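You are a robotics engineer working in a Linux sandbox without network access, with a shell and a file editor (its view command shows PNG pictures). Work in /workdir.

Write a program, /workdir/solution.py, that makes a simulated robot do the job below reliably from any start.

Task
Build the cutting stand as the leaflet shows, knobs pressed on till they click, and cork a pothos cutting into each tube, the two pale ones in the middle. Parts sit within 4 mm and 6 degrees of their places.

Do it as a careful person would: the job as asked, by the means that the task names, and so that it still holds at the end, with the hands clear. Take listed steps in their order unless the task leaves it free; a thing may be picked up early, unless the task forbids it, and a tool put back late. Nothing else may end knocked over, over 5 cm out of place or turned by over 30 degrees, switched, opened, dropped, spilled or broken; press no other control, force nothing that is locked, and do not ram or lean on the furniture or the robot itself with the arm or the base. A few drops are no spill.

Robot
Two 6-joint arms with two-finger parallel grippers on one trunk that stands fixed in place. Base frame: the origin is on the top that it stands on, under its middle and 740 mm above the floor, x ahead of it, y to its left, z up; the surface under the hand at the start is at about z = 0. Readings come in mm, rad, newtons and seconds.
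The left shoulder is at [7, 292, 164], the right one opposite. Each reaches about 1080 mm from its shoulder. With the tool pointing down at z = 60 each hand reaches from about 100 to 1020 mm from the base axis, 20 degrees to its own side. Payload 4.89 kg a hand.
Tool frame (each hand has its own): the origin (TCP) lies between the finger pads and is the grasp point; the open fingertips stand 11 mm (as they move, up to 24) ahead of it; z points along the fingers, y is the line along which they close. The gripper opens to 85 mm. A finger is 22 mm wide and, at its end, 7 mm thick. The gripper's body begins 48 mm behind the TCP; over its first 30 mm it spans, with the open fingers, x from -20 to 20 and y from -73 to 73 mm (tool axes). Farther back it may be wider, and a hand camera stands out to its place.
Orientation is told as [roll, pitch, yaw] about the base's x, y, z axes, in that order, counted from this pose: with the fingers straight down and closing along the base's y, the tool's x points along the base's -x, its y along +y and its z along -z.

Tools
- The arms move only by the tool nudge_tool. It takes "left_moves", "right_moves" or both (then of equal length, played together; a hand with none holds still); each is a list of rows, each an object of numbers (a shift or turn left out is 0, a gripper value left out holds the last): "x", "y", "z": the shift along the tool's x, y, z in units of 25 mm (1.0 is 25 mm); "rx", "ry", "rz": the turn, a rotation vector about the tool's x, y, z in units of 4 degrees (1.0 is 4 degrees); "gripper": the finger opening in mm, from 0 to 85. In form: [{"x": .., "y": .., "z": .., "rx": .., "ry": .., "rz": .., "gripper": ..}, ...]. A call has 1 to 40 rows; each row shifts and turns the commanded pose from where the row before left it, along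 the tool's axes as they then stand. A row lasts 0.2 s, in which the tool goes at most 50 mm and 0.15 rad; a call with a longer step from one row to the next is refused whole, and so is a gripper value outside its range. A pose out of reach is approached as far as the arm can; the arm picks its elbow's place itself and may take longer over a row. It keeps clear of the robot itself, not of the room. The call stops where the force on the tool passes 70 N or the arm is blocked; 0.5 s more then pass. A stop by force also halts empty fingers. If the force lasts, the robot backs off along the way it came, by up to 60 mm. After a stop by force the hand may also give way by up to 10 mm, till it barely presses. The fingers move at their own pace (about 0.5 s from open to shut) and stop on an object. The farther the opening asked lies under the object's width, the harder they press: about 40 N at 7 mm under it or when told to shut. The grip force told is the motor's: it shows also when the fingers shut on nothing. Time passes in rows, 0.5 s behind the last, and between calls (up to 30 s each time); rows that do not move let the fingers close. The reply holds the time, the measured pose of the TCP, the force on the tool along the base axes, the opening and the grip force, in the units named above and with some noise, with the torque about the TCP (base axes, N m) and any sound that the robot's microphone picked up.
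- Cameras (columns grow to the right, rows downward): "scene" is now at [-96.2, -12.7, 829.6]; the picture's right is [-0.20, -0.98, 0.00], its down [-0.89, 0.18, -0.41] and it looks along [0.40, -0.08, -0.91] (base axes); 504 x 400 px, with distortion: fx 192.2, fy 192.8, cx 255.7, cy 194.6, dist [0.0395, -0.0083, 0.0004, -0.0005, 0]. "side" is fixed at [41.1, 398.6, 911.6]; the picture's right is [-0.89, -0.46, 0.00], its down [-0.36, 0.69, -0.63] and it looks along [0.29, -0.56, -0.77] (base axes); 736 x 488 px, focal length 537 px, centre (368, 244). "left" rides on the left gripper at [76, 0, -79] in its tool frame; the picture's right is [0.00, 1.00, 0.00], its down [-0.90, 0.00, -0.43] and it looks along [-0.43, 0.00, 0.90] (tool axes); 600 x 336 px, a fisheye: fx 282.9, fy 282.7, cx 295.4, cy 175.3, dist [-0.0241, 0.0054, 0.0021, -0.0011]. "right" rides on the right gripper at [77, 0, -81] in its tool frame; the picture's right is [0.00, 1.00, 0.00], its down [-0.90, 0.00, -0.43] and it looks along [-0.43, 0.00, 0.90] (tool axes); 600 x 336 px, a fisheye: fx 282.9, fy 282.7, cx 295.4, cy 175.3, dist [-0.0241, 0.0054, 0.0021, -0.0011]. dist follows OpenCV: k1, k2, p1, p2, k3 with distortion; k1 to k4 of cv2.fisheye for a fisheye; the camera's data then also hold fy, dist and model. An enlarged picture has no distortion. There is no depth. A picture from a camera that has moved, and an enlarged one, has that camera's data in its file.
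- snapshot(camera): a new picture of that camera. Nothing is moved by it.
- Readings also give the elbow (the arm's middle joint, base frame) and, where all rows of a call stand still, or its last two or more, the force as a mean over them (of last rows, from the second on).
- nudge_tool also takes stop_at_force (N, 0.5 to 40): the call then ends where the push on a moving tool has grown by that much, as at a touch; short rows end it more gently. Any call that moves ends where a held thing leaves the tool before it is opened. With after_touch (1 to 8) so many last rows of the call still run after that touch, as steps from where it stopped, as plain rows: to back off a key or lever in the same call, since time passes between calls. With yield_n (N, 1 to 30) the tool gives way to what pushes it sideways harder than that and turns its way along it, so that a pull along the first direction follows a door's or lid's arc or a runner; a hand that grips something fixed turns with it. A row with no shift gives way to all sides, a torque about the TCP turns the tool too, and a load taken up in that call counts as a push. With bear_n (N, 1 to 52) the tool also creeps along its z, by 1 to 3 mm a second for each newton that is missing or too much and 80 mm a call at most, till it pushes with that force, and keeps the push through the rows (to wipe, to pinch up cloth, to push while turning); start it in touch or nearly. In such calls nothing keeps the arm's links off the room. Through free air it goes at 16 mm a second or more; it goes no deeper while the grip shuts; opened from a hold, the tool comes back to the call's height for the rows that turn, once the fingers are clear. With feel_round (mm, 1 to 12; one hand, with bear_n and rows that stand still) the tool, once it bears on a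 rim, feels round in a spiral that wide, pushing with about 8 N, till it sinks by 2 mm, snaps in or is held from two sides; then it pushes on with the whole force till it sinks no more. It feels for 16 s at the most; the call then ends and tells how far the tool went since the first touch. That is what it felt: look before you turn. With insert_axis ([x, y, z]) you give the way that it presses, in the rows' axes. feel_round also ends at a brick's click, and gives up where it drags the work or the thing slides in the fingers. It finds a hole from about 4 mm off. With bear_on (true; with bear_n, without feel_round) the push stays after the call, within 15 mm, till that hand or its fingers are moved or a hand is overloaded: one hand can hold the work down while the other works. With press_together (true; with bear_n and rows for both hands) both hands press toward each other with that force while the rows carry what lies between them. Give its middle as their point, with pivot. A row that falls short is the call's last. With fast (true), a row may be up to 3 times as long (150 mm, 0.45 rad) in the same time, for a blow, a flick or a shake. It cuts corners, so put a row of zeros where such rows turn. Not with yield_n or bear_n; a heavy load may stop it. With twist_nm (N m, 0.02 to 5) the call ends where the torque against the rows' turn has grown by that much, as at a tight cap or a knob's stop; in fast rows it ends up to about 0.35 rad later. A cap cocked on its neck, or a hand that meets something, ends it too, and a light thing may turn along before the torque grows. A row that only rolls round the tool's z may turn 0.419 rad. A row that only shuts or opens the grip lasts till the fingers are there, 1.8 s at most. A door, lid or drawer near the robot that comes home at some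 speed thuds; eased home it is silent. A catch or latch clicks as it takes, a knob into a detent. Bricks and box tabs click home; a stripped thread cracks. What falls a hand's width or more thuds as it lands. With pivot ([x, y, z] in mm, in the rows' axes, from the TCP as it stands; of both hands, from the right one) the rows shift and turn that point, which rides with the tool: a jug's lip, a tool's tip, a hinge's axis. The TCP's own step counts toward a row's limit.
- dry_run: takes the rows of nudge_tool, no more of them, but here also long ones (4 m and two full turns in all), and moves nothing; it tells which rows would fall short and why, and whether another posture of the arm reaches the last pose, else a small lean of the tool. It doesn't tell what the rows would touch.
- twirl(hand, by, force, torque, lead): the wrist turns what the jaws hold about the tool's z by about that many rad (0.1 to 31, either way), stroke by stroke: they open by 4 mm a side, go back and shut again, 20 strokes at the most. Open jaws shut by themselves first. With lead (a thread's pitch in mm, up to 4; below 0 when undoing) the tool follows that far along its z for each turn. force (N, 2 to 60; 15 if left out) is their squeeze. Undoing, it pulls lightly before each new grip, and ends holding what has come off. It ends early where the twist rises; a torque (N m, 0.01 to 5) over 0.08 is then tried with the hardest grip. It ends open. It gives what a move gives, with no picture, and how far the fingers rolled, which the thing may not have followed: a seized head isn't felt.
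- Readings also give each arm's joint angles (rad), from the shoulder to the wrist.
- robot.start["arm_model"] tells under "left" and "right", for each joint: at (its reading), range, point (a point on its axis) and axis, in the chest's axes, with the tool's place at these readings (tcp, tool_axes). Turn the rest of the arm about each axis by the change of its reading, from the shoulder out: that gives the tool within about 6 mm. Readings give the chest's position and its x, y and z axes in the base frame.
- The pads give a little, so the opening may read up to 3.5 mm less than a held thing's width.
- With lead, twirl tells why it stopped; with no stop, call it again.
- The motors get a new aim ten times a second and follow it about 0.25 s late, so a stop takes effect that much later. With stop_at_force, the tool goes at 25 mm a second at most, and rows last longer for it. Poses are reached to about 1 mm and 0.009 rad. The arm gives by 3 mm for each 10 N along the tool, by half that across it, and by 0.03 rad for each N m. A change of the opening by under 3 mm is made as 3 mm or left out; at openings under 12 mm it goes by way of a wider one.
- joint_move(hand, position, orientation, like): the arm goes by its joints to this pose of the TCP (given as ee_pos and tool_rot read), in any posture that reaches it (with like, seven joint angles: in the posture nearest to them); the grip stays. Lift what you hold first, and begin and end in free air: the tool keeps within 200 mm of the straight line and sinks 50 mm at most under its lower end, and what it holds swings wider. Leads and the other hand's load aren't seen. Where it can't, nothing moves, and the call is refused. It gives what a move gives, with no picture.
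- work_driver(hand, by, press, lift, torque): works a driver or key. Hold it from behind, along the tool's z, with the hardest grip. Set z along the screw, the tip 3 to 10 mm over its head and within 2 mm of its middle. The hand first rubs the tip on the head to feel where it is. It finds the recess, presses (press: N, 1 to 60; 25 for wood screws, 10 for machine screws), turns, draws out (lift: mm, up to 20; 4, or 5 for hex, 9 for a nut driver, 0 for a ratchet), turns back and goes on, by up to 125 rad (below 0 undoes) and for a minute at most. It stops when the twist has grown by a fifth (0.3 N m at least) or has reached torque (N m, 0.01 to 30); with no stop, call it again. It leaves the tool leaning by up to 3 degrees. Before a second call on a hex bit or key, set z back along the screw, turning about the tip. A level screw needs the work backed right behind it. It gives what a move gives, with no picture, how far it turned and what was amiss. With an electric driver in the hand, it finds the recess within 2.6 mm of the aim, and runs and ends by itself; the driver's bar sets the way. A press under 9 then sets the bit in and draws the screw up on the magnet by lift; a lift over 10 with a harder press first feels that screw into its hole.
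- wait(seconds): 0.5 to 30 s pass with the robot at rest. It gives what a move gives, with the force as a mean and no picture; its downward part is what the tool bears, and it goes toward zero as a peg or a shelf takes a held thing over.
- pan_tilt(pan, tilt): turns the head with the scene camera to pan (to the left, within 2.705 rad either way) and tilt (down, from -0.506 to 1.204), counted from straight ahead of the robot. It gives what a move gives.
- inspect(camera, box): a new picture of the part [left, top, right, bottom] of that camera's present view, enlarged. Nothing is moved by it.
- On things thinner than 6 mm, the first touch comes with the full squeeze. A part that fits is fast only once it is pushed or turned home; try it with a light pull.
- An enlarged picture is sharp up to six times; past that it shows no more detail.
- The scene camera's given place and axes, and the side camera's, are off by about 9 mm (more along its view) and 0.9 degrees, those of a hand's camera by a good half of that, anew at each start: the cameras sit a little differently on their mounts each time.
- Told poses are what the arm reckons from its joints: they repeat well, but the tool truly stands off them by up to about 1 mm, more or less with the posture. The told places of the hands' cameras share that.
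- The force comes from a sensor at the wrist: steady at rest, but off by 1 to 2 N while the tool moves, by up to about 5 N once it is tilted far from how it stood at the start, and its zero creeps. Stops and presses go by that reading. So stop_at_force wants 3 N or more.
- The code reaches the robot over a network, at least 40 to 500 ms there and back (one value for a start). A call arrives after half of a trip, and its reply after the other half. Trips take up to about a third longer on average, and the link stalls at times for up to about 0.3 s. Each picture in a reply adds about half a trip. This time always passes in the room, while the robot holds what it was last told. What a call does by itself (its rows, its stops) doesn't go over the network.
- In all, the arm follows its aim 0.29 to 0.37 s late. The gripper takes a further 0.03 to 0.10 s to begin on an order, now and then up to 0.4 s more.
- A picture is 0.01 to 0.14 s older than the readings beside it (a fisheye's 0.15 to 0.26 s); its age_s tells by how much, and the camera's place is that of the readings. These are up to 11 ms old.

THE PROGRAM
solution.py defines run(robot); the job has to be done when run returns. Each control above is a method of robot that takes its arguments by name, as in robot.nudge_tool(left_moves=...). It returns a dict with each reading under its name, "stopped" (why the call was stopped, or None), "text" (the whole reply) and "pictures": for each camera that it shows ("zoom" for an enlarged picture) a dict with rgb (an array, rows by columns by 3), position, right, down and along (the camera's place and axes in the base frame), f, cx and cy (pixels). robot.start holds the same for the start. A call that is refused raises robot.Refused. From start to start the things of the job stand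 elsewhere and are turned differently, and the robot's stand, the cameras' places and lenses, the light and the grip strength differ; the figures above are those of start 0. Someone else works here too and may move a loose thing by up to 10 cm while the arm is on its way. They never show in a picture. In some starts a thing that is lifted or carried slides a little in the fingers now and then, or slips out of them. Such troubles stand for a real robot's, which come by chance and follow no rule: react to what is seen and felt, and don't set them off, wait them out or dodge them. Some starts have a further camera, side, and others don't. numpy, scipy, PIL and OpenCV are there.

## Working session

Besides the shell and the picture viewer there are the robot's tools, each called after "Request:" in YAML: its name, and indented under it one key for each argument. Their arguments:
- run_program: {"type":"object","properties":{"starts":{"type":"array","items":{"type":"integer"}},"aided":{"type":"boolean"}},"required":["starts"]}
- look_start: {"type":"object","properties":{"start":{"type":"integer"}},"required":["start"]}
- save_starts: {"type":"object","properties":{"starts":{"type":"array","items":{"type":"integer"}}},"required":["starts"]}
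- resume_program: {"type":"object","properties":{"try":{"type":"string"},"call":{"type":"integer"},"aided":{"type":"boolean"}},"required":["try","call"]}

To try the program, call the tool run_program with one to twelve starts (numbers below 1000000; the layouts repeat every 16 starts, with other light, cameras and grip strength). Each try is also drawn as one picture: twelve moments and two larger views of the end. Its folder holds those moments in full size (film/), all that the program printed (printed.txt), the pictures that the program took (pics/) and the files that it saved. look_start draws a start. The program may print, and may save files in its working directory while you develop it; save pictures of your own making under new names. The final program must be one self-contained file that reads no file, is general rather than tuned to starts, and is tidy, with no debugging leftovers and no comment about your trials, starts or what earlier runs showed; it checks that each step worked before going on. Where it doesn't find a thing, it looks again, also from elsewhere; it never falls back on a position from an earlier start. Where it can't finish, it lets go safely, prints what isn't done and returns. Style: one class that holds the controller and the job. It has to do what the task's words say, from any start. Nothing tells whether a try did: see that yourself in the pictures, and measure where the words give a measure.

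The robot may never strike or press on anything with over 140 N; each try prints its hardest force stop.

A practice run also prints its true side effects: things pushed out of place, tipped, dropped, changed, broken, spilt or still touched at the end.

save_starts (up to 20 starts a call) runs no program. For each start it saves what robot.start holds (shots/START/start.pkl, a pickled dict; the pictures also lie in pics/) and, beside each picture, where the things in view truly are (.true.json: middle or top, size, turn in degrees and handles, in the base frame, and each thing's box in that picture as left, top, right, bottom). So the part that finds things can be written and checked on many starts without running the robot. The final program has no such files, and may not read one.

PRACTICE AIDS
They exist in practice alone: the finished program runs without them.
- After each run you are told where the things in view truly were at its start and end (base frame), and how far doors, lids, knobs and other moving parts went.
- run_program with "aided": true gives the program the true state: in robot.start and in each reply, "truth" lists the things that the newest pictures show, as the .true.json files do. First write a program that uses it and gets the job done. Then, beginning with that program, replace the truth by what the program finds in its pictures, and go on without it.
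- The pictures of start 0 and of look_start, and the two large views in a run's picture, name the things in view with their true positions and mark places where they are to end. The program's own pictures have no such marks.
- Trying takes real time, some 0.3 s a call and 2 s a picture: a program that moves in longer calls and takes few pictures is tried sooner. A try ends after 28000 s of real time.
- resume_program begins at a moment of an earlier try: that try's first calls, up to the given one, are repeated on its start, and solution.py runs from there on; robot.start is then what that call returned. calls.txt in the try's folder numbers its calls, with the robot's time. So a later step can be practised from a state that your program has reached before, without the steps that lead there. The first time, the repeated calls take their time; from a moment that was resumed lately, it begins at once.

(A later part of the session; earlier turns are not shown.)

```bash
cd /workdir; head -c 29000 dev/p7_job.py
```

```text
    # ------------------------------------------------------------ planning

    def ease(self, hand, poses, way, without, spare=0.0):
        """How well the open hand comes to each pose along its fingers, up to 2; far below zero if it doesn't."""
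        pads, body = np.vstack([pad_balls(way.opening), pad_balls(way.width)]), hand_balls(way.opening)
        blocks, top = self.obstacles_for(hand, [*without, "top"]), self.blocks["top"]
        alive, room = np.flatnonzero(gap(placed_balls(poses, pads), pads[:, 3], top) > 1), np.full(len(poses), -9.0)
        tips = rest = np.full(len(alive), 1e3)
        for back in (0, 22, APPROACH):
            T = poses[alive] @ pose(-back * Z)
            tips = np.minimum(tips, gap(placed_balls(T, pads), pads[:, 3], blocks))
            rest = np.minimum(rest, self.room_at(hand, T, body, blocks + top))
            free = (tips > 0.5 + spare / 2) & (rest > 1.5 + spare)
            alive, tips, rest = alive[free], tips[free], rest[free]
        stretch = 1 - ramp(joints_for(self.arms[hand], poses[alive])[0][:, 2], 0.3, 0.9)
        room[alive] = np.minimum(tips, 6) / 6 + np.minimum(rest, 24) / 24 - stretch
        for side, failed in self.failures:
            room -= (side == hand) * np.exp(-np.linalg.norm((poses - failed)[:, :3] * (3, 3, 3, 0.05), axis=(1, 2)))
        return room

    def put_ease(self, hand, thing, held, way, places, height, spare=0.0):
        """The tool poses that let the held thing down to these places from this height, and the ease of each."""
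        puts = places @ np.linalg.inv(held)
        without = [thing.name] + [tube.name for tube in self.all_of("tube") if tube.on is self.plinth
                                  and np.linalg.norm(tube.T[:2, 3] - places[0, :2, 3]) < 5]
        room = self.ease(hand, puts, way, without, spare)
        free = np.flatnonzero(room > -5)
        over = self.room_at(hand, shifted(puts[free], height * Z), hand_balls(way.width), self.obstacles_for(hand, without))
        room[free[over < 3 + spare]] = -9
        return puts, room

    def seat_ease(self, hand, thing, way, seat):
        """How well the hand, holding the thing in this way, sets it into the seat."""
        places, height = self.plinth.T @ seat @ thing.kind.rolls, thing.kind.entry + HOVER
        return self.put_ease(hand, thing, np.linalg.inv(way.poses[0]), way, places, height, 1.5)[1].max() if way.seats else -9

    def take_ease(self, hand, thing, way, places):
        """How well the hand takes the thing from each of these places, by the steepest pose of this way."""
        takes = places[:, None] @ way.poses
        return self.ease(hand, takes[np.arange(len(places)), takes[:, :, 2, 2].argmin(1)], way, [thing.name])

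    def outlook(self, thing, places):
        """How well the thing could later be taken from each of these places, by a grasp that serves to seat it."""
        seats = [seat for sort, seat, shade in STEPS if (sort, shade) == (thing.sort, thing.shade)]
        seat, best = min(seats, key=lambda seat: self.fitted(thing.sort, seat) is not None), np.full(len(places), -4.0)
        rest, self.rest = self.rest, dict(FOLDED)
        self.blocks["stand"] = [block(self.plinth.T @ pose(70 * Z), (175, 23, 70))] * (thing.sort == "cutting")
        for hand in HANDS:
            ways = [(self.seat_ease(hand, thing, way, seat) - way.cost, way)
                    for way in thing.kind.grasps if way.seats and way.cost < 1.25]
            for score, way in sorted(ways, key=lambda pair: -pair[0])[:None if thing.sort in ("knob", "tube") else 4]:
                best = np.maximum(best, score + self.take_ease(hand, thing, way, places))
        self.rest, self.blocks["stand"] = rest, []
        return best

    def openness(self, thing, places):
        """How easy the thing would be to take at each of these places; where it couldn't be, how much room is round it."""
        blocks = self.obstacles([thing.name, "top"]) + [b for hand in HANDS for b in self.arm_blocks(hand, self.rest[hand])]
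        room = gap(placed_balls(places, thing.kind.balls[[0]] if thing.sort == "cutting" else thing.kind.balls).mean(1)[:, None]
                   + COLUMN[:, :3], COLUMN[:, 3], blocks)
        narrow = [way for way in thing.kind.grasps if way.opening < way.width + 10]
        scores = [self.take_ease(hand, thing, way, places) - way.cost for hand in HANDS for way in narrow[2::3]]
        return np.minimum(room, 20) / 25 + np.maximum(np.max(scores, 0), -2)

    def best_takes(self, thing, frame, ways, hands, without):
        """For each hand and each of the ways, told in this frame, of taking the thing: the best tool pose, if any."""
        options = []
        for hand, way in itertools.product(hands, ways):
            takes = frame @ way.poses
            scores = self.ease(hand, takes, way, without) - way.cost - 0.3 * (1 + takes[:, 2, 2])
            if thing.sort == "cutting" and without:
                balls = np.vstack([pad_balls(way.opening), hand_balls(way.opening)])
                scores += np.minimum(gap(placed_balls(takes, balls), balls[:, 3], self.blocks[thing.name][-1:]), 0) / 20
            take = takes[scores.argmax()]
            options.append(SimpleNamespace(hand=hand, way=way, score=scores.max(), take=take, held=np.linalg.inv(take) @ thing.T,
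                                           rest=dict(self.rest)))
        return [option for option in options if option.score > -4]

    def passes(self, thing, option, shifts):
        """Whether the hand can move from the option's pose through these shifts."""
        balls = np.vstack([pad_balls(option.way.width), hand_balls(option.way.width)])
        riders = [rider.name for rider in self.things if rider.on is thing]
        blocks = self.obstacles_for(option.hand, [thing.name, "top", *riders])
        return self.room_at(option.hand, track(option.take, shifts), balls, blocks).min() > 0

    def brushing(self, thing, poses):
        """How much the thing would brush its neighbours on its way through these poses."""
        riders = [rider.name for rider in self.things if rider.on is thing]
        at = placed_balls(poses, thing.kind.balls).reshape(-1, 1, 3)
        room = gap(at, np.zeros(1), self.obstacles([thing.name, "top", *riders])).reshape(len(poses), -1)
        depth = np.maximum(thing.kind.balls[:, 3] - room, 0)
        return np.maximum(depth - depth[0], 0).max(0).sum() / 15

    def way_out(self, thing, option):
        """Shifts that lift the thing from among its neighbours or out of its hole, and what they cost."""
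        if thing.on:
            ways = [[(60 if thing.on is self.rack else thing.kind.entry + 18) * thing.T[:3, 2]]]
        else:
            slides = [far * aside + 3 * Z for far in (25, 55, 95) for aside in level_ways(thing.T, 45)]
            ways = [[60 * Z]] + [[slide, slide + 60 * Z] for slide in slides]
        best = (None, 9.0)
        for shifts in ways:
            if best[1] > 0.2 and self.passes(thing, option, shifts):
                cost = 0 if thing.on else self.brushing(thing, track(thing.T, shifts))
                best = min(best, (shifts, cost + (len(shifts) - 1) * np.linalg.norm(shifts[0]) / 150), key=lambda way: way[1])
        return best

    def best_rest(self, thing, planner, enough):
        """The planner's best plan for the thing, with the other arm at rest in one posture or, if that isn't enough, another."""
        best = None
        for self.rest in self.rests_for(thing.T[:3, 3]):
            best = max(filter(None, (best, planner())), key=lambda plan: plan.score, default=None)
            if best and best.score > enough:
                break
        return best

    def plan(self, thing, seat=None, hands=HANDS):
        """The best grasp by which a hand takes the thing and, if a seat is given, sets it there; None if there is none."""
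        return self.best_rest(thing, lambda: self.best_grasp(thing, seat, hands), 0.5)

    def best_grasp(self, thing, seat, hands):
        options = self.best_takes(thing, thing.T, thing.kind.grasps, hands, [thing.name])
        for option in options * (seat is not None):
            option.score += self.seat_ease(option.hand, thing, option.way, seat)
        options = sorted((option for option in options if option.score > -4), key=lambda option: -option.score)[:6]
        for option in options:
            option.lift, cost = self.way_out(thing, option)
            option.score -= cost
        return max((option for option in options if option.lift), key=lambda option: option.score, default=None)

    def best_push(self, thing):
        """The best push by shut fingers that takes the thing toward the open; None if there is none."""
        if thing.sort == "cutting":
            levers = carry(thing.T, np.array([(8, 65), (25, 65), (-22, 65), (-45, 65), (75, -30)])[..., None] * Z)
        else:
            levers = [(aim, None) for aim in self.marks_of(thing)[1:4]]
        tries = [(aim, way, far, pushed(thing.T, aim, pivot, far * way))
                 for (aim, pivot), way, far in itertools.product(levers, level_ways(thing.T, 30), (25, 50, 80))
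                 if thing.sort != "cutting" or unit(thing.T[:3, 3] - aim) @ way > -0.3
                 or abs((aim - thing.T[:3, 3]) @ thing.T[:3, 2]) < 10]
        gains = self.openness(thing, np.stack([path[-1] for *_, path in tries]))
        gains -= [far / 100 + 0.5 * self.brushing(thing, path) for _, _, far, path in tries]
        best, takes = SimpleNamespace(score=-9, hand=None), {}
        for gain, (aim, way, far, path) in sorted(zip(gains, tries), key=lambda pair: -pair[0]):
            if gain + 1 > best.score and (key := (*aim, *way)) not in takes:
                takes[key] = self.best_takes(thing, pose(aim, axes_along(Z, way)), [PUSHES], HANDS, [])
            for option in takes[key] if gain + 1 > best.score else ():
                slide = (far + (aim - carry(option.take, fingertip(PUSHES.width) * Z)) @ way - 18) * way
                if gain + option.score > best.score and self.passes(thing, option, [slide]):
                    best = SimpleNamespace(**{**vars(option), "score": gain + option.score, "lift": [slide], "end": path[-1]})
        return best if best.hand else None

    def plan_shove(self, slides):
        """The best grasp for sliding the holder by one of these shifts, each given with its gain; None if there is none."""
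        holder, best = self.holder, SimpleNamespace(score=-np.inf, hand=None)
        options = self.best_takes(holder, holder.T, holder.kind.grasps, HANDS, [holder.name])
        for gain, slide in slides:
            gain -= self.brushing(holder, track(holder.T, [slide])) / 2
            for option in options:
                if gain + option.score > best.score and self.passes(holder, option, [slide]):
                    best = SimpleNamespace(**{**vars(option), "score": gain + option.score, "lift": [slide]})
        return best if best.hand else None

    def helpful_slides(self, thing):
        """The shifts of the holder that would leave more room to take the thing, as (gain, shift)."""
        holder, home, slides = self.holder, self.holder.T, []
        solid = self.obstacles([holder.name, "top", *(cutting.name for cutting in self.all_of("cutting"))])
        for slide in [0 * X] + [home[:3, :3] @ (far * aside) for far in (35, 65, 100, 140) for aside in level_ways(home, 30)]:
            swept = placed_balls(track(home, [slide])[1:], holder.kind.balls)
            near_home = np.linalg.norm(self.holder_shift + slide) < 150
            if not slides or near_home and gap(swept, holder.kind.balls[:, 3], solid).min() > 4:
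                self.note(holder, shifted(home, slide))
                slides.append((self.openness(thing, thing.T[None])[0] - np.linalg.norm(slide) / 100, slide))
        self.note(holder, home)
        return [(gain, slide) for gain, slide in slides if gain > slides[0][0] + 0.7]

    def free_spots(self, thing, near):
        """Level poses on the top at which the thing could rest clear of all else, the best first, and how good they are."""
        spots = ground(((120, 620), (-470, 330)))[::10, ::10].reshape(-1, 3)
        spots = np.stack([flat_pose(*spot, yaw) for spot in spots for yaw in range(0, 360, 45)])
        blocks = self.obstacles([thing.name, "top"]) + [block(self.plinth.T, (200, 60, 100))]
        blocks += [rod(arm.base * (1, 1, 0), arm.base, 170) for arm in self.arms.values()]
        balls, places = thing.kind.balls[::len(thing.kind.balls) // 12 + 1], spots @ thing.kind.rests[0]
        room = gap(placed_balls(places, balls), balls[:, 3], blocks)
        room = np.minimum(room, 50) + 0.5 * np.minimum(gap(places[:, None, :3, 3], np.zeros(1), blocks), 100) - 1e3 * (room < 8)
        waiting = [b for sort in ("upright", "rail", "knob", "cutting")
                   for part in self.unfitted(sort) for b in self.blocks[part.name]]
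        merit = room / 40 + np.minimum(gap(placed_balls(places, balls), balls[:, 3], waiting), 60) / 15
        merit -= np.linalg.norm(places[:, :3, 3] - near, axis=1) / 500
        order = np.argsort(-merit)[:min(400, np.sum(merit > -5))]
        return spots[order], merit[order]

    # ------------------------------------------------------------ taking and setting down

    def in_place(self, thing, view):
        """Whether a last view from just before the grasp still shows the thing where it was."""
        if thing.sort == "cutting":
            body = carry(thing.T, np.outer(np.linspace(3 if thing.on else -80, 14, 32), Z))
            colour = np.maximum(*(tint_at([view], name, body)[0] for name in ("cork", "stem")))
            share = np.mean(colour[sighted(view, body)[1]].tolist() + [1])
        else:
            subject = thing.on if thing.sort == "tube" else thing
            share = abs(fit(subject.kind.shape, subject.T, [view], ON_TOP, (3, 2), firmness=30.0)[1]) if subject else 1
        log('  in place', round(share, 2))
        return share > (0.3 if thing.sort in ("knob", "holder") or thing.tries > 3 else 0.6)

    def reach_for(self, thing, plan):
        """Brings the open fingers round the thing. Returns whether they got there without meeting anything."""
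        hand, self.rest, self.examined = plan.hand, plan.rest, None
        log('  reach', thing.name, hand, 'w', plan.way.width, plan.way.opening, 'tilt', round(angle_between(plan.held[:3, 2], -Z)), fmt(plan.take), 'score', round(plan.score, 2), np.round(plan.lift[0]))
        thing.tries += 1
        self.failures.append((hand, plan.take))
        if not self.travel(hand, plan.take @ pose(-APPROACH * Z), plan.way.opening):
            log('  no way to the grasp')
            return False
        if not self.in_place(thing, self.shoot(hand, [thing.name, *([thing.on.name] if thing.on else [])])):
            return False
        met = self.slide(hand, plan.take, 25, stop_at_force=5 if thing.sort == "cutting" else 10)
        if "leant on" in self.state["text"]:
            self.bumps[hand].append(joints_for(self.arms[hand], plan.take[None])[0][0])
        elif not met:
            return True
        print(f"The {hand} hand was stopped short of the {thing.sort}, and backs off.")
        self.release(hand, plan.way.opening)
        return False

    def pick(self, thing, plan):
        """Takes the thing by the planned grasp and lifts it. Returns whether the hand holds it."""
        hand, way = plan.hand, plan.way
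        if not self.reach_for(thing, plan):
            return False
        reached = self.tool(hand)
        if thing.sort == "cutting":
            self.pinch(hand, way.width, min(1.1 + 0.1 * thing.tries, 1.6))
        else:
            self.grip(hand, way.width - thing.kind.closing)
        if not self.holds(hand) or abs(self.width(hand) - way.width + 1) > (9 if thing.sort == "cutting" else 4):
            log('  grasp failed')
            self.release(hand, way.opening)
            if thing.sort == "tube" and thing.tries > 1:
                self.forget(thing, thing.T[:3, 3])
            return False
        self.failures.pop()
        tool = self.tool(hand) if apart(self.tool(hand), reached)[0] < 3 else reached
        off = twist_between(plan.held, np.linalg.inv(tool) @ thing.T)
        self.note_hold(hand, thing, twisted(plan.held, off * (1, 0, 1, 0, 1, 0)))
        origin = thing.T
        self.note(thing, None)
        for shift in plan.lift:
            self.slide(hand, shifted(plan.take, shift), 70)
            if not self.still_held(hand, thing, origin):
                return False
        return True

    def shove(self, slides):
        """Slides the holder by the best of these shifts, or first clears its way. Returns whether either was tried."""
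        plan, holder = self.plan_shove(slides), self.holder
        log('SHOVE', len(slides), plan and round(plan.score, 2), plan and np.round(plan.lift[0]))
        if plan is None:
            return False
        ahead = self.cuttings_near([b for T in track(holder.T, plan.lift)[1::2] for b in boxes(HOLDER, T)], -3)
        ahead = [cutting for cutting in ahead if cutting.tries < 2 and (take := self.plan(cutting)) and take.score > 0]
        if ahead:
            self.move_aside(ahead)
            return True
        if not self.reach_for(holder, plan):
            self.follow(plan.hand, holder)
            return True
        before = holder.T
        self.grip(plan.hand, plan.way.width - holder.kind.closing)
        if self.holds(plan.hand):
            self.failures.pop()
            self.slide(plan.hand, shifted(plan.take, plan.lift[0]), 25, stop_at_force=10)
            self.note(holder, shifted(before, (self.tool(plan.hand) - plan.take)[:3, 3] * (1, 1, 0)))
        self.release(plan.hand, plan.way.opening)
        self.follow(plan.hand, holder)
        self.holder_shift += (holder.T - before)[:3, 3]
        return True

    def push(self, thing):
        """Pushes a thing that can't be taken toward the open."""
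        plan = self.best_rest(thing, lambda: self.best_push(thing), 0.5)
        log('RAKE', thing.name, plan and round(plan.score, 2), plan and np.round(plan.lift[0]), plan and np.round(carry(np.linalg.inv(thing.T) @ plan.take, 24 * Z)))
        if plan is None:
            thing.tries += 2
            if thing.tries > 5:
                self.forget(thing, thing.T[:3, 3])
        elif self.reach_for(thing, plan):
            self.slide(plan.hand, shifted(plan.take, plan.lift[0]), 20, stop_at_force=4)
            share = apart(self.tool(plan.hand), plan.take)[0] / np.linalg.norm(plan.lift[0])
            self.note(thing, between(thing.T, plan.end, [share])[0])
            self.release(plan.hand, plan.way.opening)

    def note_hold(self, hand, thing, held):
        thing.held = held
        self.load[hand] = np.column_stack([carry(held, thing.kind.balls[:, :3]), thing.kind.balls[:, 3]])

    def still_held(self, hand, thing, origin=None):
        """Whether the thing is still in the fingers; if not, it is taken to be back at its origin, or lost below them."""
        if len(self.load[hand]) and not self.holds(hand):
            print(f"The {thing.sort} slipped out of the {hand} hand as it was {'carried' if origin is None else 'lifted'}.")
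            if origin is None:
                self.forget(thing, self.tool(hand)[:3, 3] * (1, 1, 0))
            else:
                log('  SLIP', thing.name)
                self.note(thing, origin)
            self.load[hand], above = np.zeros((0, 4)), shifted(self.aim[hand], 50 * Z)
            if self.room_at(hand, above[None], hand_balls(self.width(hand)), self.obstacles_for(hand)) > 5:
                self.slide(hand, above, 80)
        return len(self.load[hand]) > 0

    def bring(self, hand, thing, goal):
        """Carries the held thing till the tool is at the goal. Returns whether it got there, still holding it."""
        arrived = self.travel(hand, goal)
        if not arrived: log('  not brought', self.state['stopped'], np.round(apart(goal, self.tool(hand))))
        return self.still_held(hand, thing) and arrived

    def release(self, hand, opening):
        """Opens the fingers, wider if they still press on something, and draws them back."""
        self.grip(hand, opening)
        if self.state[hand + "_finger_force"] > 1:
            self.grip(hand, min(self.width(hand) + 8, 85))
        self.load[hand] = np.zeros((0, 4))
        self.slide(hand, self.aim[hand] @ pose(-APPROACH * Z), 80)

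    def see_hold(self, hand, thing, own):
        """Lets the other hand look at the held thing from the side, and notes how it sits in the fingers.

        Returns by how much that moves its lower end; None if the views don't tell.
        """
        rest, tool, before = self.rest[hand], self.tool(hand), thing.held
        self.rest[hand], thing.T = self.joints(hand), tool @ before
        veil(own, self.screens())
        views = self.look_at(other(hand), thing, 3, [own])
        middle, fits = carry(thing.T, 8 * Z) if thing.sort == "cutting" else carry(tool, 14 * Z), []
        for degrees in (0, -14, 14, -28, 28, -44, 44, -60, 60, -78, 78):
            T = pose(middle, turn(tool[:3, 1], degrees)) @ pose(-middle) @ thing.T
            if thing.sort in ("cutting", "tube"):
                fits.append((fit_stem if thing.sort == "cutting" else fit_tube)(T, views))
            else:
                fits.append(fit(thing.kind.shape, T, views, FREE, (10, 6, 3, 2), firmness=2.0))
        T, share = max(fits, key=lambda found: found[1] - apart(found[0], thing.T)[1] / 500)
        log('  see hold', len(views), round(share, 2), np.round(twist_between(before, np.linalg.inv(tool) @ T) * (1, 1, 1, 57, 57, 57), 1), [(round(s, 2), round(apart(F, thing.T)[1])) for F, s in fits])
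        self.rest[hand], thing.T = rest, None
        if len(views) < 2 or share < (0.35 if thing.sort == "cutting" else 0.5):
            return None
        self.note_hold(hand, thing, np.linalg.inv(tool) @ T)
        end = thing.kind.balls[:, 2].min() * Z
        return np.linalg.norm(carry(thing.held, end) - carry(before, end))

    def show(self, hand, thing):
        """Holds the thing high over the stand, toward the other hand, which looks at it. Returns whether its hold is seen."""
        puts = shifted(self.plinth.T, 340 * Z) @ thing.kind.rolls @ np.linalg.inv(thing.held)
        room = self.room_at(hand, puts, hand_balls(self.width(hand)), self.obstacles_for(hand))
        best = np.argmax(np.minimum(room, 25) / 10 + puts[:, 1, 2] * np.sign(self.arms[other(hand)].base[1]))
        log('  SHOW', round(room[best]))
        return self.bring(hand, thing, puts[best]) and self.see_hold(hand, thing, self.shoot(hand)) is not None

    def set_down(self, hand, thing, way):
        """Lays the held thing on a free part of the top; failing that, on what lies below it."""
        spots, merit = self.free_spots(thing, self.tool(hand)[:3, 3] * (0.5, 0.3, 0) + 150 * X)
        grasp = np.linalg.inv(thing.held)
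        lies = [T for rest in thing.kind.rests for T in sorted(rest @ thing.kind.rolls, key=lambda T: (T @ grasp)[2, 2])[:2]]
        places = (spots[:, None] @ np.stack(lies)).reshape(-1, 4, 4)
        merit = np.tile(np.repeat(merit, len(lies)) + self.outlook(thing, places), 3)
        places = np.concatenate([shifted(places, above * Z) for above in (0, 8, 22)])
        puts, room = self.put_ease(hand, thing, thing.held, way, places, 45)
        merit += room - 2 * puts[:, 2, 2] - places[:, 2, 3] / 10 - 99 * (room < -5)
        merit -= 0.05 * np.abs(joints_for(self.arms[hand], puts)[0] - self.joints(hand)).sum(1)
        for best in np.argsort(-merit)[:min(20, np.sum(room > -5)):4]:
            if len(self.load[hand]) and self.bring(hand, thing, shifted(puts[best], 45 * Z)):
                self.slide(hand, shifted(puts[best], -2 * Z), 25, stop_at_force=4)
                self.note(thing, places[best])
                self.release(hand, way.opening)
                log('  set down', thing.name, fmt(thing.T))
        if len(self.load[hand]):
            self.let_go(hand, way.opening)
            self.forget(thing, self.tool(hand)[:3, 3] * (1, 1, 0))

    def let_go(self, hand, opening):
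        """Lowers what the hand holds till it touches, and opens the fingers."""
        self.slide(hand, shifted(self.aim[hand], -self.aim[hand][2, 3] * Z), 25, stop_at_force=4)
        self.release(hand, opening)

    # ------------------------------------------------------------ fitting

    def track_stand(self, views, correct):
        """Whether the views agree with the stand's place, judged by the rail once that is on; they may also correct it."""
        guide = self.fitted(*STEPS[2][:2]) or self.plinth
        held = [b for hand in HANDS for b in ball_blocks(self.tool(hand), self.load[hand], 4)]
        for view in views:
            veil(view, self.screens([guide.name]) + held)
        reaches, firmness = ((8, 5, 3, 2), 2.0) if len(views) > 1 else ((4, 2, 2), 100.0)
        T, share = fit(guide.kind.shape, guide.T, views, ON_TOP, reaches, firmness=firmness)
        log('  track', guide.name, len(views), round(share, 2), np.round(twist_between(guide.T, T)[[0, 1, 5]] * (1, 1, 57.3), 2))
        if share > 0.5 and correct:
            self.note(self.plinth, T @ np.linalg.inv(guide.T) @ self.plinth.T)
        return share < 0 or share > 0.3 and apart(T, guide.T)[0] < 2

    def find_stand(self, hand, thing):
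        """Finds the stand anew. The uprights may lean in their slots, so for a knob it is the rail's place that counts."""
        self.follow(hand, self.plinth)
        if thing.sort == "knob" and len(views := self.look_at(hand, self.fitted(*STEPS[2][:2]), 3)) > 1:
            self.track_stand(views, True)

    def hover(self, hand, thing, way, seat):
        """Brings the held thing over its seat. Gives the pose that it is to have on the plinth, or None."""
        height, places = thing.kind.entry + HOVER, seat @ thing.kind.rolls
        puts, room = self.put_ease(hand, thing, thing.held, way, self.plinth.T @ places, height, -1.5)
        turning = np.abs(joints_for(self.arms[hand], shifted(puts, height * Z))[0] - self.joints(hand)).sum(1)
        if not np.any(room > -5): log('  no put')
        for best in np.argsort(0.2 * np.sqrt(turning) - room)[:min(3, np.sum(room > -5))]:
            if len(self.load[hand]) and self.bring(hand, thing, shifted(puts[best], height * Z)):
                return places[best]
        return None

    def let_down(self, hand, thing, put, feel):
        """Lowers the held thing till the tool is at put; it may feel round on a rim. Returns whether it is home."""
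        soft = thing.sort == "cutting"
        self.park(other(hand))
        for above in (8, 4):
            self.slide(hand, shifted(put, (thing.kind.entry + above) * Z), 40, stop_at_force=8)
            if above > 4:
                log('  bias', np.round((self.tool(hand) - self.aim[hand])[:3, 3], 1))
                self.aim[hand][:3, 3] = self.tool(hand)[:3, 3]
        for _ in range(3):
            down = self.aim[hand][2, 3] - put[2, 3] + (1.5 if soft else 9)
            met = self.slide(hand, shifted(self.aim[hand], -down * Z), 10 if down < 40 else 25, stop_at_force=4 if soft else 8)
            short = self.tool(hand)[2, 3] - put[2, 3]
            log('  left to go', round(short, 1), np.round((self.tool(hand) - put)[:2, 3], 1))
            if short < {"cutting": 12.5, "knob": 7, "tube": 11}.get(thing.sort, 3.5):
                return bool(met) or soft
            if not (feel and self.holds(hand)):
                break
            self.send(hand, [self.aim[hand]] * 2, bear_n=10, feel_round=5, insert_axis=(-self.aim[hand][2, :3]).tolist())
            if self.tool(hand)[2, 3] - put[2, 3] > short - 2:
                break
        return False

    def insert(self, hand, thing, way, seat):
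        """Sets the held thing into its seat on the plinth and lets go; if it doesn't go home, it is laid aside."""
        hold_known, stand_known, misses = thing.sort != "cutting", False, 0
        for _ in range(9):
            place = self.hover(hand, thing, way, seat) if misses < 3 else None
            if place is None:
                break
            view = self.shoot(hand)
            log('  HOLD', thing.name, self.robot.n, np.round(thing.held[:3].ravel(), 4).tolist())
            if not self.track_stand([view], thing.sort in ("upright", "rail")) and not stand_known:
                self.find_stand(other(hand), thing)
                stand_known = True
                continue
            moved = 0 if hold_known else self.see_hold(hand, thing, view)
            put = self.plinth.T @ place @ np.linalg.inv(thing.held)
            if moved is None and thing.sort == "cutting":
                hold_known = self.show(hand, thing) or thing.tries > 5
                misses += not hold_known
                continue
            if moved and moved > 6:
                continue
            # An upright that sits askew in the fingers would 
```

```bash
cd /workdir; tail -c +29001 dev/p7_job.py; cat dev/fmont.py; ls runs/075_start235/pics | tail -3
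```

```text
tip over while it is felt round: it is looked at first.
            feel = thing.sort != "cutting" and (thing.sort != "upright" or misses > 0)
            if self.let_down(hand, thing, put, feel) or not self.holds(hand):
                self.note(thing, self.plinth.T @ place, self.plinth)
                self.release(hand, way.opening)
                break
            self.slide(hand, shifted(self.aim[hand], (put[2, 3] + thing.kind.entry + HOVER - self.aim[hand][2, 3]) * Z), 40)
            if self.still_held(hand, thing):
                self.failures.append((hand, put))
                self.find_stand(other(hand), thing)
            hold_known, stand_known, misses = thing.sort == "knob", True, misses + 1
        if len(self.load[hand]):
            self.set_down(hand, thing, way)

    def press(self, hand, point, opening, force=0):
        """Presses down on the point with the fingertips. Returns how much higher it was met; None if out of reach."""
        poses = np.stack([pose(point, turn(Z, yaw) @ FINGERS_DOWN) @ pose(-fingertip(opening) * Z) for yaw in ALL_ROUND])
        room = self.room_at(hand, shifted(poses, 3 * Z), hand_balls(opening), self.obstacles_for(hand))
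        best = np.argmax(np.minimum(room, 20) - np.abs(joints_for(self.arms[hand], poses)[0] - self.joints(hand)).sum(1))
        if room[best] < 3 or not self.travel(hand, shifted(poses[best], 30 * Z), opening):
            return None
        self.slide(hand, shifted(poses[best], -6 * Z), 25, stop_at_force=4)
        met = self.tool(hand)[2, 3] - poses[best][2, 3]
        log('  touch', round(met, 1))
        if force and -4 < met < 12:
            self.slide(hand, shifted(poses[best], -22 * Z), 10, stop_at_force=force)
            self.slide(hand, shifted(poses[best], 6 * Z), 25)
            self.slide(hand, shifted(poses[best], -6 * Z), 15, stop_at_force=4)
            met = self.tool(hand)[2, 3] - poses[best][2, 3]
            log('  pressed', round(met, 1))
        self.slide(hand, shifted(poses[best], 40 * Z), 80)
        return met

    def looks_seated(self, thing, views):
        """Whether the views show the thing in its seat; a single view of a cork tells that only if it is from the side."""
        if thing.sort == "cutting":
            T, share = fit_corked(thing.T, views)
            share *= len(views) > 1 or angle_between(thing.T[:3, 3] - views[0].told[:3, 3], -Z) > 65
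        else:
            T, share = fit(thing.kind.shape, thing.T, views, FREE, (5, 3, 2), firmness=5.0)
        log('  seated', thing.name, len(views), round(share, 2), np.round(twist_between(thing.T, T) * (1, 1, 1, 57, 57, 57), 1))
        return share > (0.5 if len(views) < 2 else 0.3) and apart(T, thing.T)[0] < 3.5

    def seated(self, hand, thing):
        """Whether the thing sits in its seat: a knob is pressed and felt, a tube is felt, the rest are looked at."""
        if thing.sort in ("knob", "tube"):
            top, opening, force = (22.5, 3, 40) if thing.sort == "knob" else (145, 13, 0)
            met = self.press(hand, carry(thing.T, top * Z), opening, force)
            if thing.sort == "knob" and self.clicks < sum(knob.on is self.plinth for knob in self.all_of("knob")):
                log('  no click')
                met = self.press(hand, carry(thing.T, top * Z), opening, force)
            return met is None or abs(met) < 2.5
        views = [self.shoot(hand, [thing.name])]
        return self.looks_seated(thing, views) or self.looks_seated(thing, self.look_at(hand, thing, 3, views))

    # ------------------------------------------------------------ the job

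    def best_plan(self, things, seat=None):
        """Chooses among the things, looks closely at the chosen one and plans its grasp. Gives both."""
        plans = [(thing, self.plan(thing, seat)) for thing in things]
        thing, plan = max(plans, key=lambda pair: (pair[1].score if pair[1] else -9) - 0.3 * pair[0].tries)
        self.rest = plan.rest if plan else self.rests_for(thing.T[:3, 3])[0]
        if thing is self.examined:
            return thing, plan
        hand = plan.hand if plan else nearer_hand(thing.T[:3, 3])
        if not self.examine(hand, thing):
            return None, None
        plan = self.plan(thing, seat, [hand])
        return thing, plan if plan and plan.score > 1 + (seat is not None) else self.plan(thing, seat)

    def cuttings_near(self, blocks, distance):
        """The loose cuttings that lie over these blocks or within this distance of them."""
        balls = KINDS["cutting"].balls
        return [cutting for cutting in self.unfitted("cutting") if not cutting.on and gap(
            carry(cutting.T, balls[:, :3]) - np.outer((0, 20, 40), Z)[:, None], balls[:, 3], blocks).min() < distance]

    def move_aside(self, things):
        """Lays one of the things on a free part of the top; if it is hard to take, makes room or pushes it into the open."""
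        thing, plan = self.best_plan(things)
        log('ASIDE', thing and thing.name, plan and round(plan.score, 2))
        if thing is None:
            return
        if not (thing.on or plan and plan.score > -0.5):
            # What lies partly on the holder's foot would ride along with it.
            at = carry(np.linalg.inv(self.holder.T) @ thing.T, thing.kind.balls[:, :3])
            beside = (np.abs(at[:, :2]) - (150, 35)).max(1).min()
            if (beside > 0 or thing.tries > 4) and beside < 70 and self.holder.tries < 4:
                if self.shove(self.helpful_slides(thing)):
                    return
        if plan and (thing.on or plan.score > -0.5 or thing.tries % 2 == 0):
            if self.pick(thing, plan):
                self.set_down(plan.hand, thing, plan.way)
        elif thing.on:
            thing.tries += 1
        else:
            self.push(thing)

    def hindering(self, thing, seat):
        """The other loose cuttings that make the thing harder to take, or to set into the seat if one is given."""
        def score(without):
            kept = {cutting.name: self.blocks.pop(cutting.name) for cutting in without}
            plan = self.plan(thing, seat)
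            self.blocks.update(kept)
            return plan.score if plan else -9

        places = self.blocks[thing.name] + self.blocks[self.plinth.name] * (seat is not None)
        near = [cutting for cutting in self.cuttings_near(places, 90) if cutting is not thing and cutting.tries < 4]
        free = score(near) if near else 0
        if free < -8:
            return [cutting for cutting in self.cuttings_near(self.blocks[thing.name], 20)
                    if cutting is not thing and cutting.tries < 4]
        return [cutting for cutting in near if score([c for c in near if c is not cutting]) < free - 0.7]

    def make_way(self, thing, seat=None):
        """Helps a thing that can't go straight to its seat: it is laid aside, or a cutting that hinders it."""
        self.move_aside(self.hindering(thing, seat) + [thing] * (thing.sort == "cutting") or [thing])

    def fitted(self, sort, seat):
        """The thing of this sort that is known to sit in this seat, or None."""
        return next((thing for thing in self.all_of(sort) if thing.on is self.plinth
                     and np.linalg.norm((thing.T - self.plinth.T @ seat)[:3, 3]) < 10), None)

    def install(self, sort, seat, shade):
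        """Does one step of the leaflet. Returns whether it is done."""
        hand, tried = nearer_hand(carry(self.plinth.T, seat[:3, 3])), False
        for turns in range(16):
            self.recover()
            thing = self.fitted(sort, seat)
            if thing and self.seated(hand, thing):
                return True
            if thing:
                self.examined = None
                self.examine(hand, thing)
                continue
            if turns > 13 or not self.search(sort, lambda: self.fitted(sort, seat) or self.unfitted(sort, shade)):
                break
            if tried and sort == "cutting" and not self.install("tube", shifted(seat, -145 * Z), None):
                break
            things, tried = sorted(self.unfitted(sort, shade), key=lambda thing: thing.on is self.rack), False
            stuck = [thing for thing in things if thing.on and thing.on.sort == "tube"]
            thing, plan = self.best_plan(things[:1] if sort == "tube" else stuck or things, seat)
            if thing is None or thing.on is self.plinth:
                continue
            if not (plan and (plan.score > 0.5 or thing.tries or sort != "cutting")):
                self.make_way(thing, seat)
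            elif self.pick(thing, plan):
                hand, tried = plan.hand, True
                self.insert(hand, thing, plan.way, seat)
        return False

    def take_stock(self):
        """Finds all the parts."""
        self.survey()
        for thing in self.all_of("knob", "cutting"):
            if not thing.sure and not thing.on:
                self.examine(nearer_hand(thing.T[:3, 3]), thing)
        self.search("cutting", lambda: len(self.all_of("cutting")) == 4, 8)
        self.blocks["unseen"] = []

    def clear_parts(self):
        """Takes the cuttings off the parts that they lie on."""
        for _ in range(10):
            self.recover()
            parts = [b for thing in self.all_of("plinth", "rail", "upright", "knob") for b in self.blocks[thing.name]]
            lying = self.cuttings_near(parts, 5)
            if not lying and len(self.all_of("upright", "knob")) < 4:
                lying = [cutting for cutting in self.unfitted("cutting") if cutting.T[2, 3] > 24 and not cutting.on]
            lying = [cutting for cutting in lying if cutting.tries < 4]
            if lying:
                self.make_way(max(lying, key=lambda cutting: cutting.T[2, 3] - 5 * cutting.tries))

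    def check_cuttings(self, steps):
        """Looks the cuttings over and corks any again that isn't home. Gives the steps that stay undone."""
        corks = np.array([carry(self.plinth.T @ seat, 8 * Z) for _, seat, _ in steps])
        views = self.look(nearer_hand(corks[0]), corks, 3, 260, [cutting.name for cutting in self.all_of("cutting")])
        home = [(step, self.fitted(*step[:2])) for step in steps]
        doubtful = [step for step, cutting in home if not (cutting and self.looks_seated(cutting, views))]
        return [step for step in doubtful if not self.install(*step)]

    def put_holder_back(self):
        """Slides the holder back to where it stood, if it was slid aside."""
        self.rest = dict(FOLDED)
        for _ in range(4):
            if np.linalg.norm(self.holder_shift) > 20:
                self.shove([(share, -share * self.holder_shift) for share in (1, 0.8, 0.5)])

    def work(self):
        """Does the whole job, leaves both hands empty and clear, and prints what isn't done."""
        undone = list(STEPS)
        try:
            self.take_stock()
            listing(self); checkpoint(self, 'stock')
            self.clear_parts()
            checkpoint(self, 'clear')
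            while undone and (log('STEP', 13 - len(undone)) or self.install(*undone[0]) or undone[0][0] == "cutting"):
                undone.pop(0)
                checkpoint(self, f's{12 - len(undone)}')
            self.put_holder_back()
            undone = undone or self.check_cuttings(STEPS[-4:])
        except (self.robot.Refused, ArithmeticError, LookupError, ValueError) as trouble:
            print("The job was broken off:", trouble)
        for hand in HANDS:
            if len(self.load[hand]):
                self.let_go(hand, min(self.width(hand) + 15, 85))
        for hand in HANDS:
            self.park(hand)
        for sort, seat, shade in undone:
            print(f"Not done: the {shade + ' ' if shade else ''}{sort}, {seat[0, 3]:.0f} mm from the plinth's middle.")
# mont.py RUN lo hi [size] : montage of the zoom pictures of a final-build run, by CALL number
import sys,os,re,json,numpy as np,cv2
run,lo,hi=sys.argv[1],int(sys.argv[2]),int(sys.argv[3]); size=int(sys.argv[4]) if len(sys.argv)>4 else 300
d=f'/workdir/runs/{run}'
calls=[l.split() for l in open(d+'/calls.txt')]
ins=[(int(c[0]),c[1]) for c in calls if c[3]=='inspect']
files=sorted((int(f.split('_')[0]),f) for f in os.listdir(d+'/pics') if f.endswith('zoom.png'))
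assert len(ins)==len(files),(len(ins),len(files))
ims=[]
for (n,t),(k,f) in zip(ins,files):
    if lo<=n<=hi:
        im=cv2.resize(cv2.imread(f'{d}/pics/{f}'),(size,size),interpolation=cv2.INTER_AREA); j=json.load(open(f'{d}/pics/{f[:-3]}json'))
        cv2.putText(im,f'#{n} {t}s {f[:-9]}',(3,14),0,.45,(0,255,255),1); cv2.putText(im,str(np.round(j["position"]).astype(int)),(3,size-5),0,.45,(0,255,255),1); ims.append(im)
cols=max(1,1500//size)
while len(ims)%cols: ims.append(0*ims[0])
cv2.imwrite('/workdir/v/a.png',np.vstack([np.hstack(ims[i:i+cols]) for i in range(0,len(ims),cols)])); print(len(ims))
982_zoom.png
984_zoom.json
984_zoom.png
```

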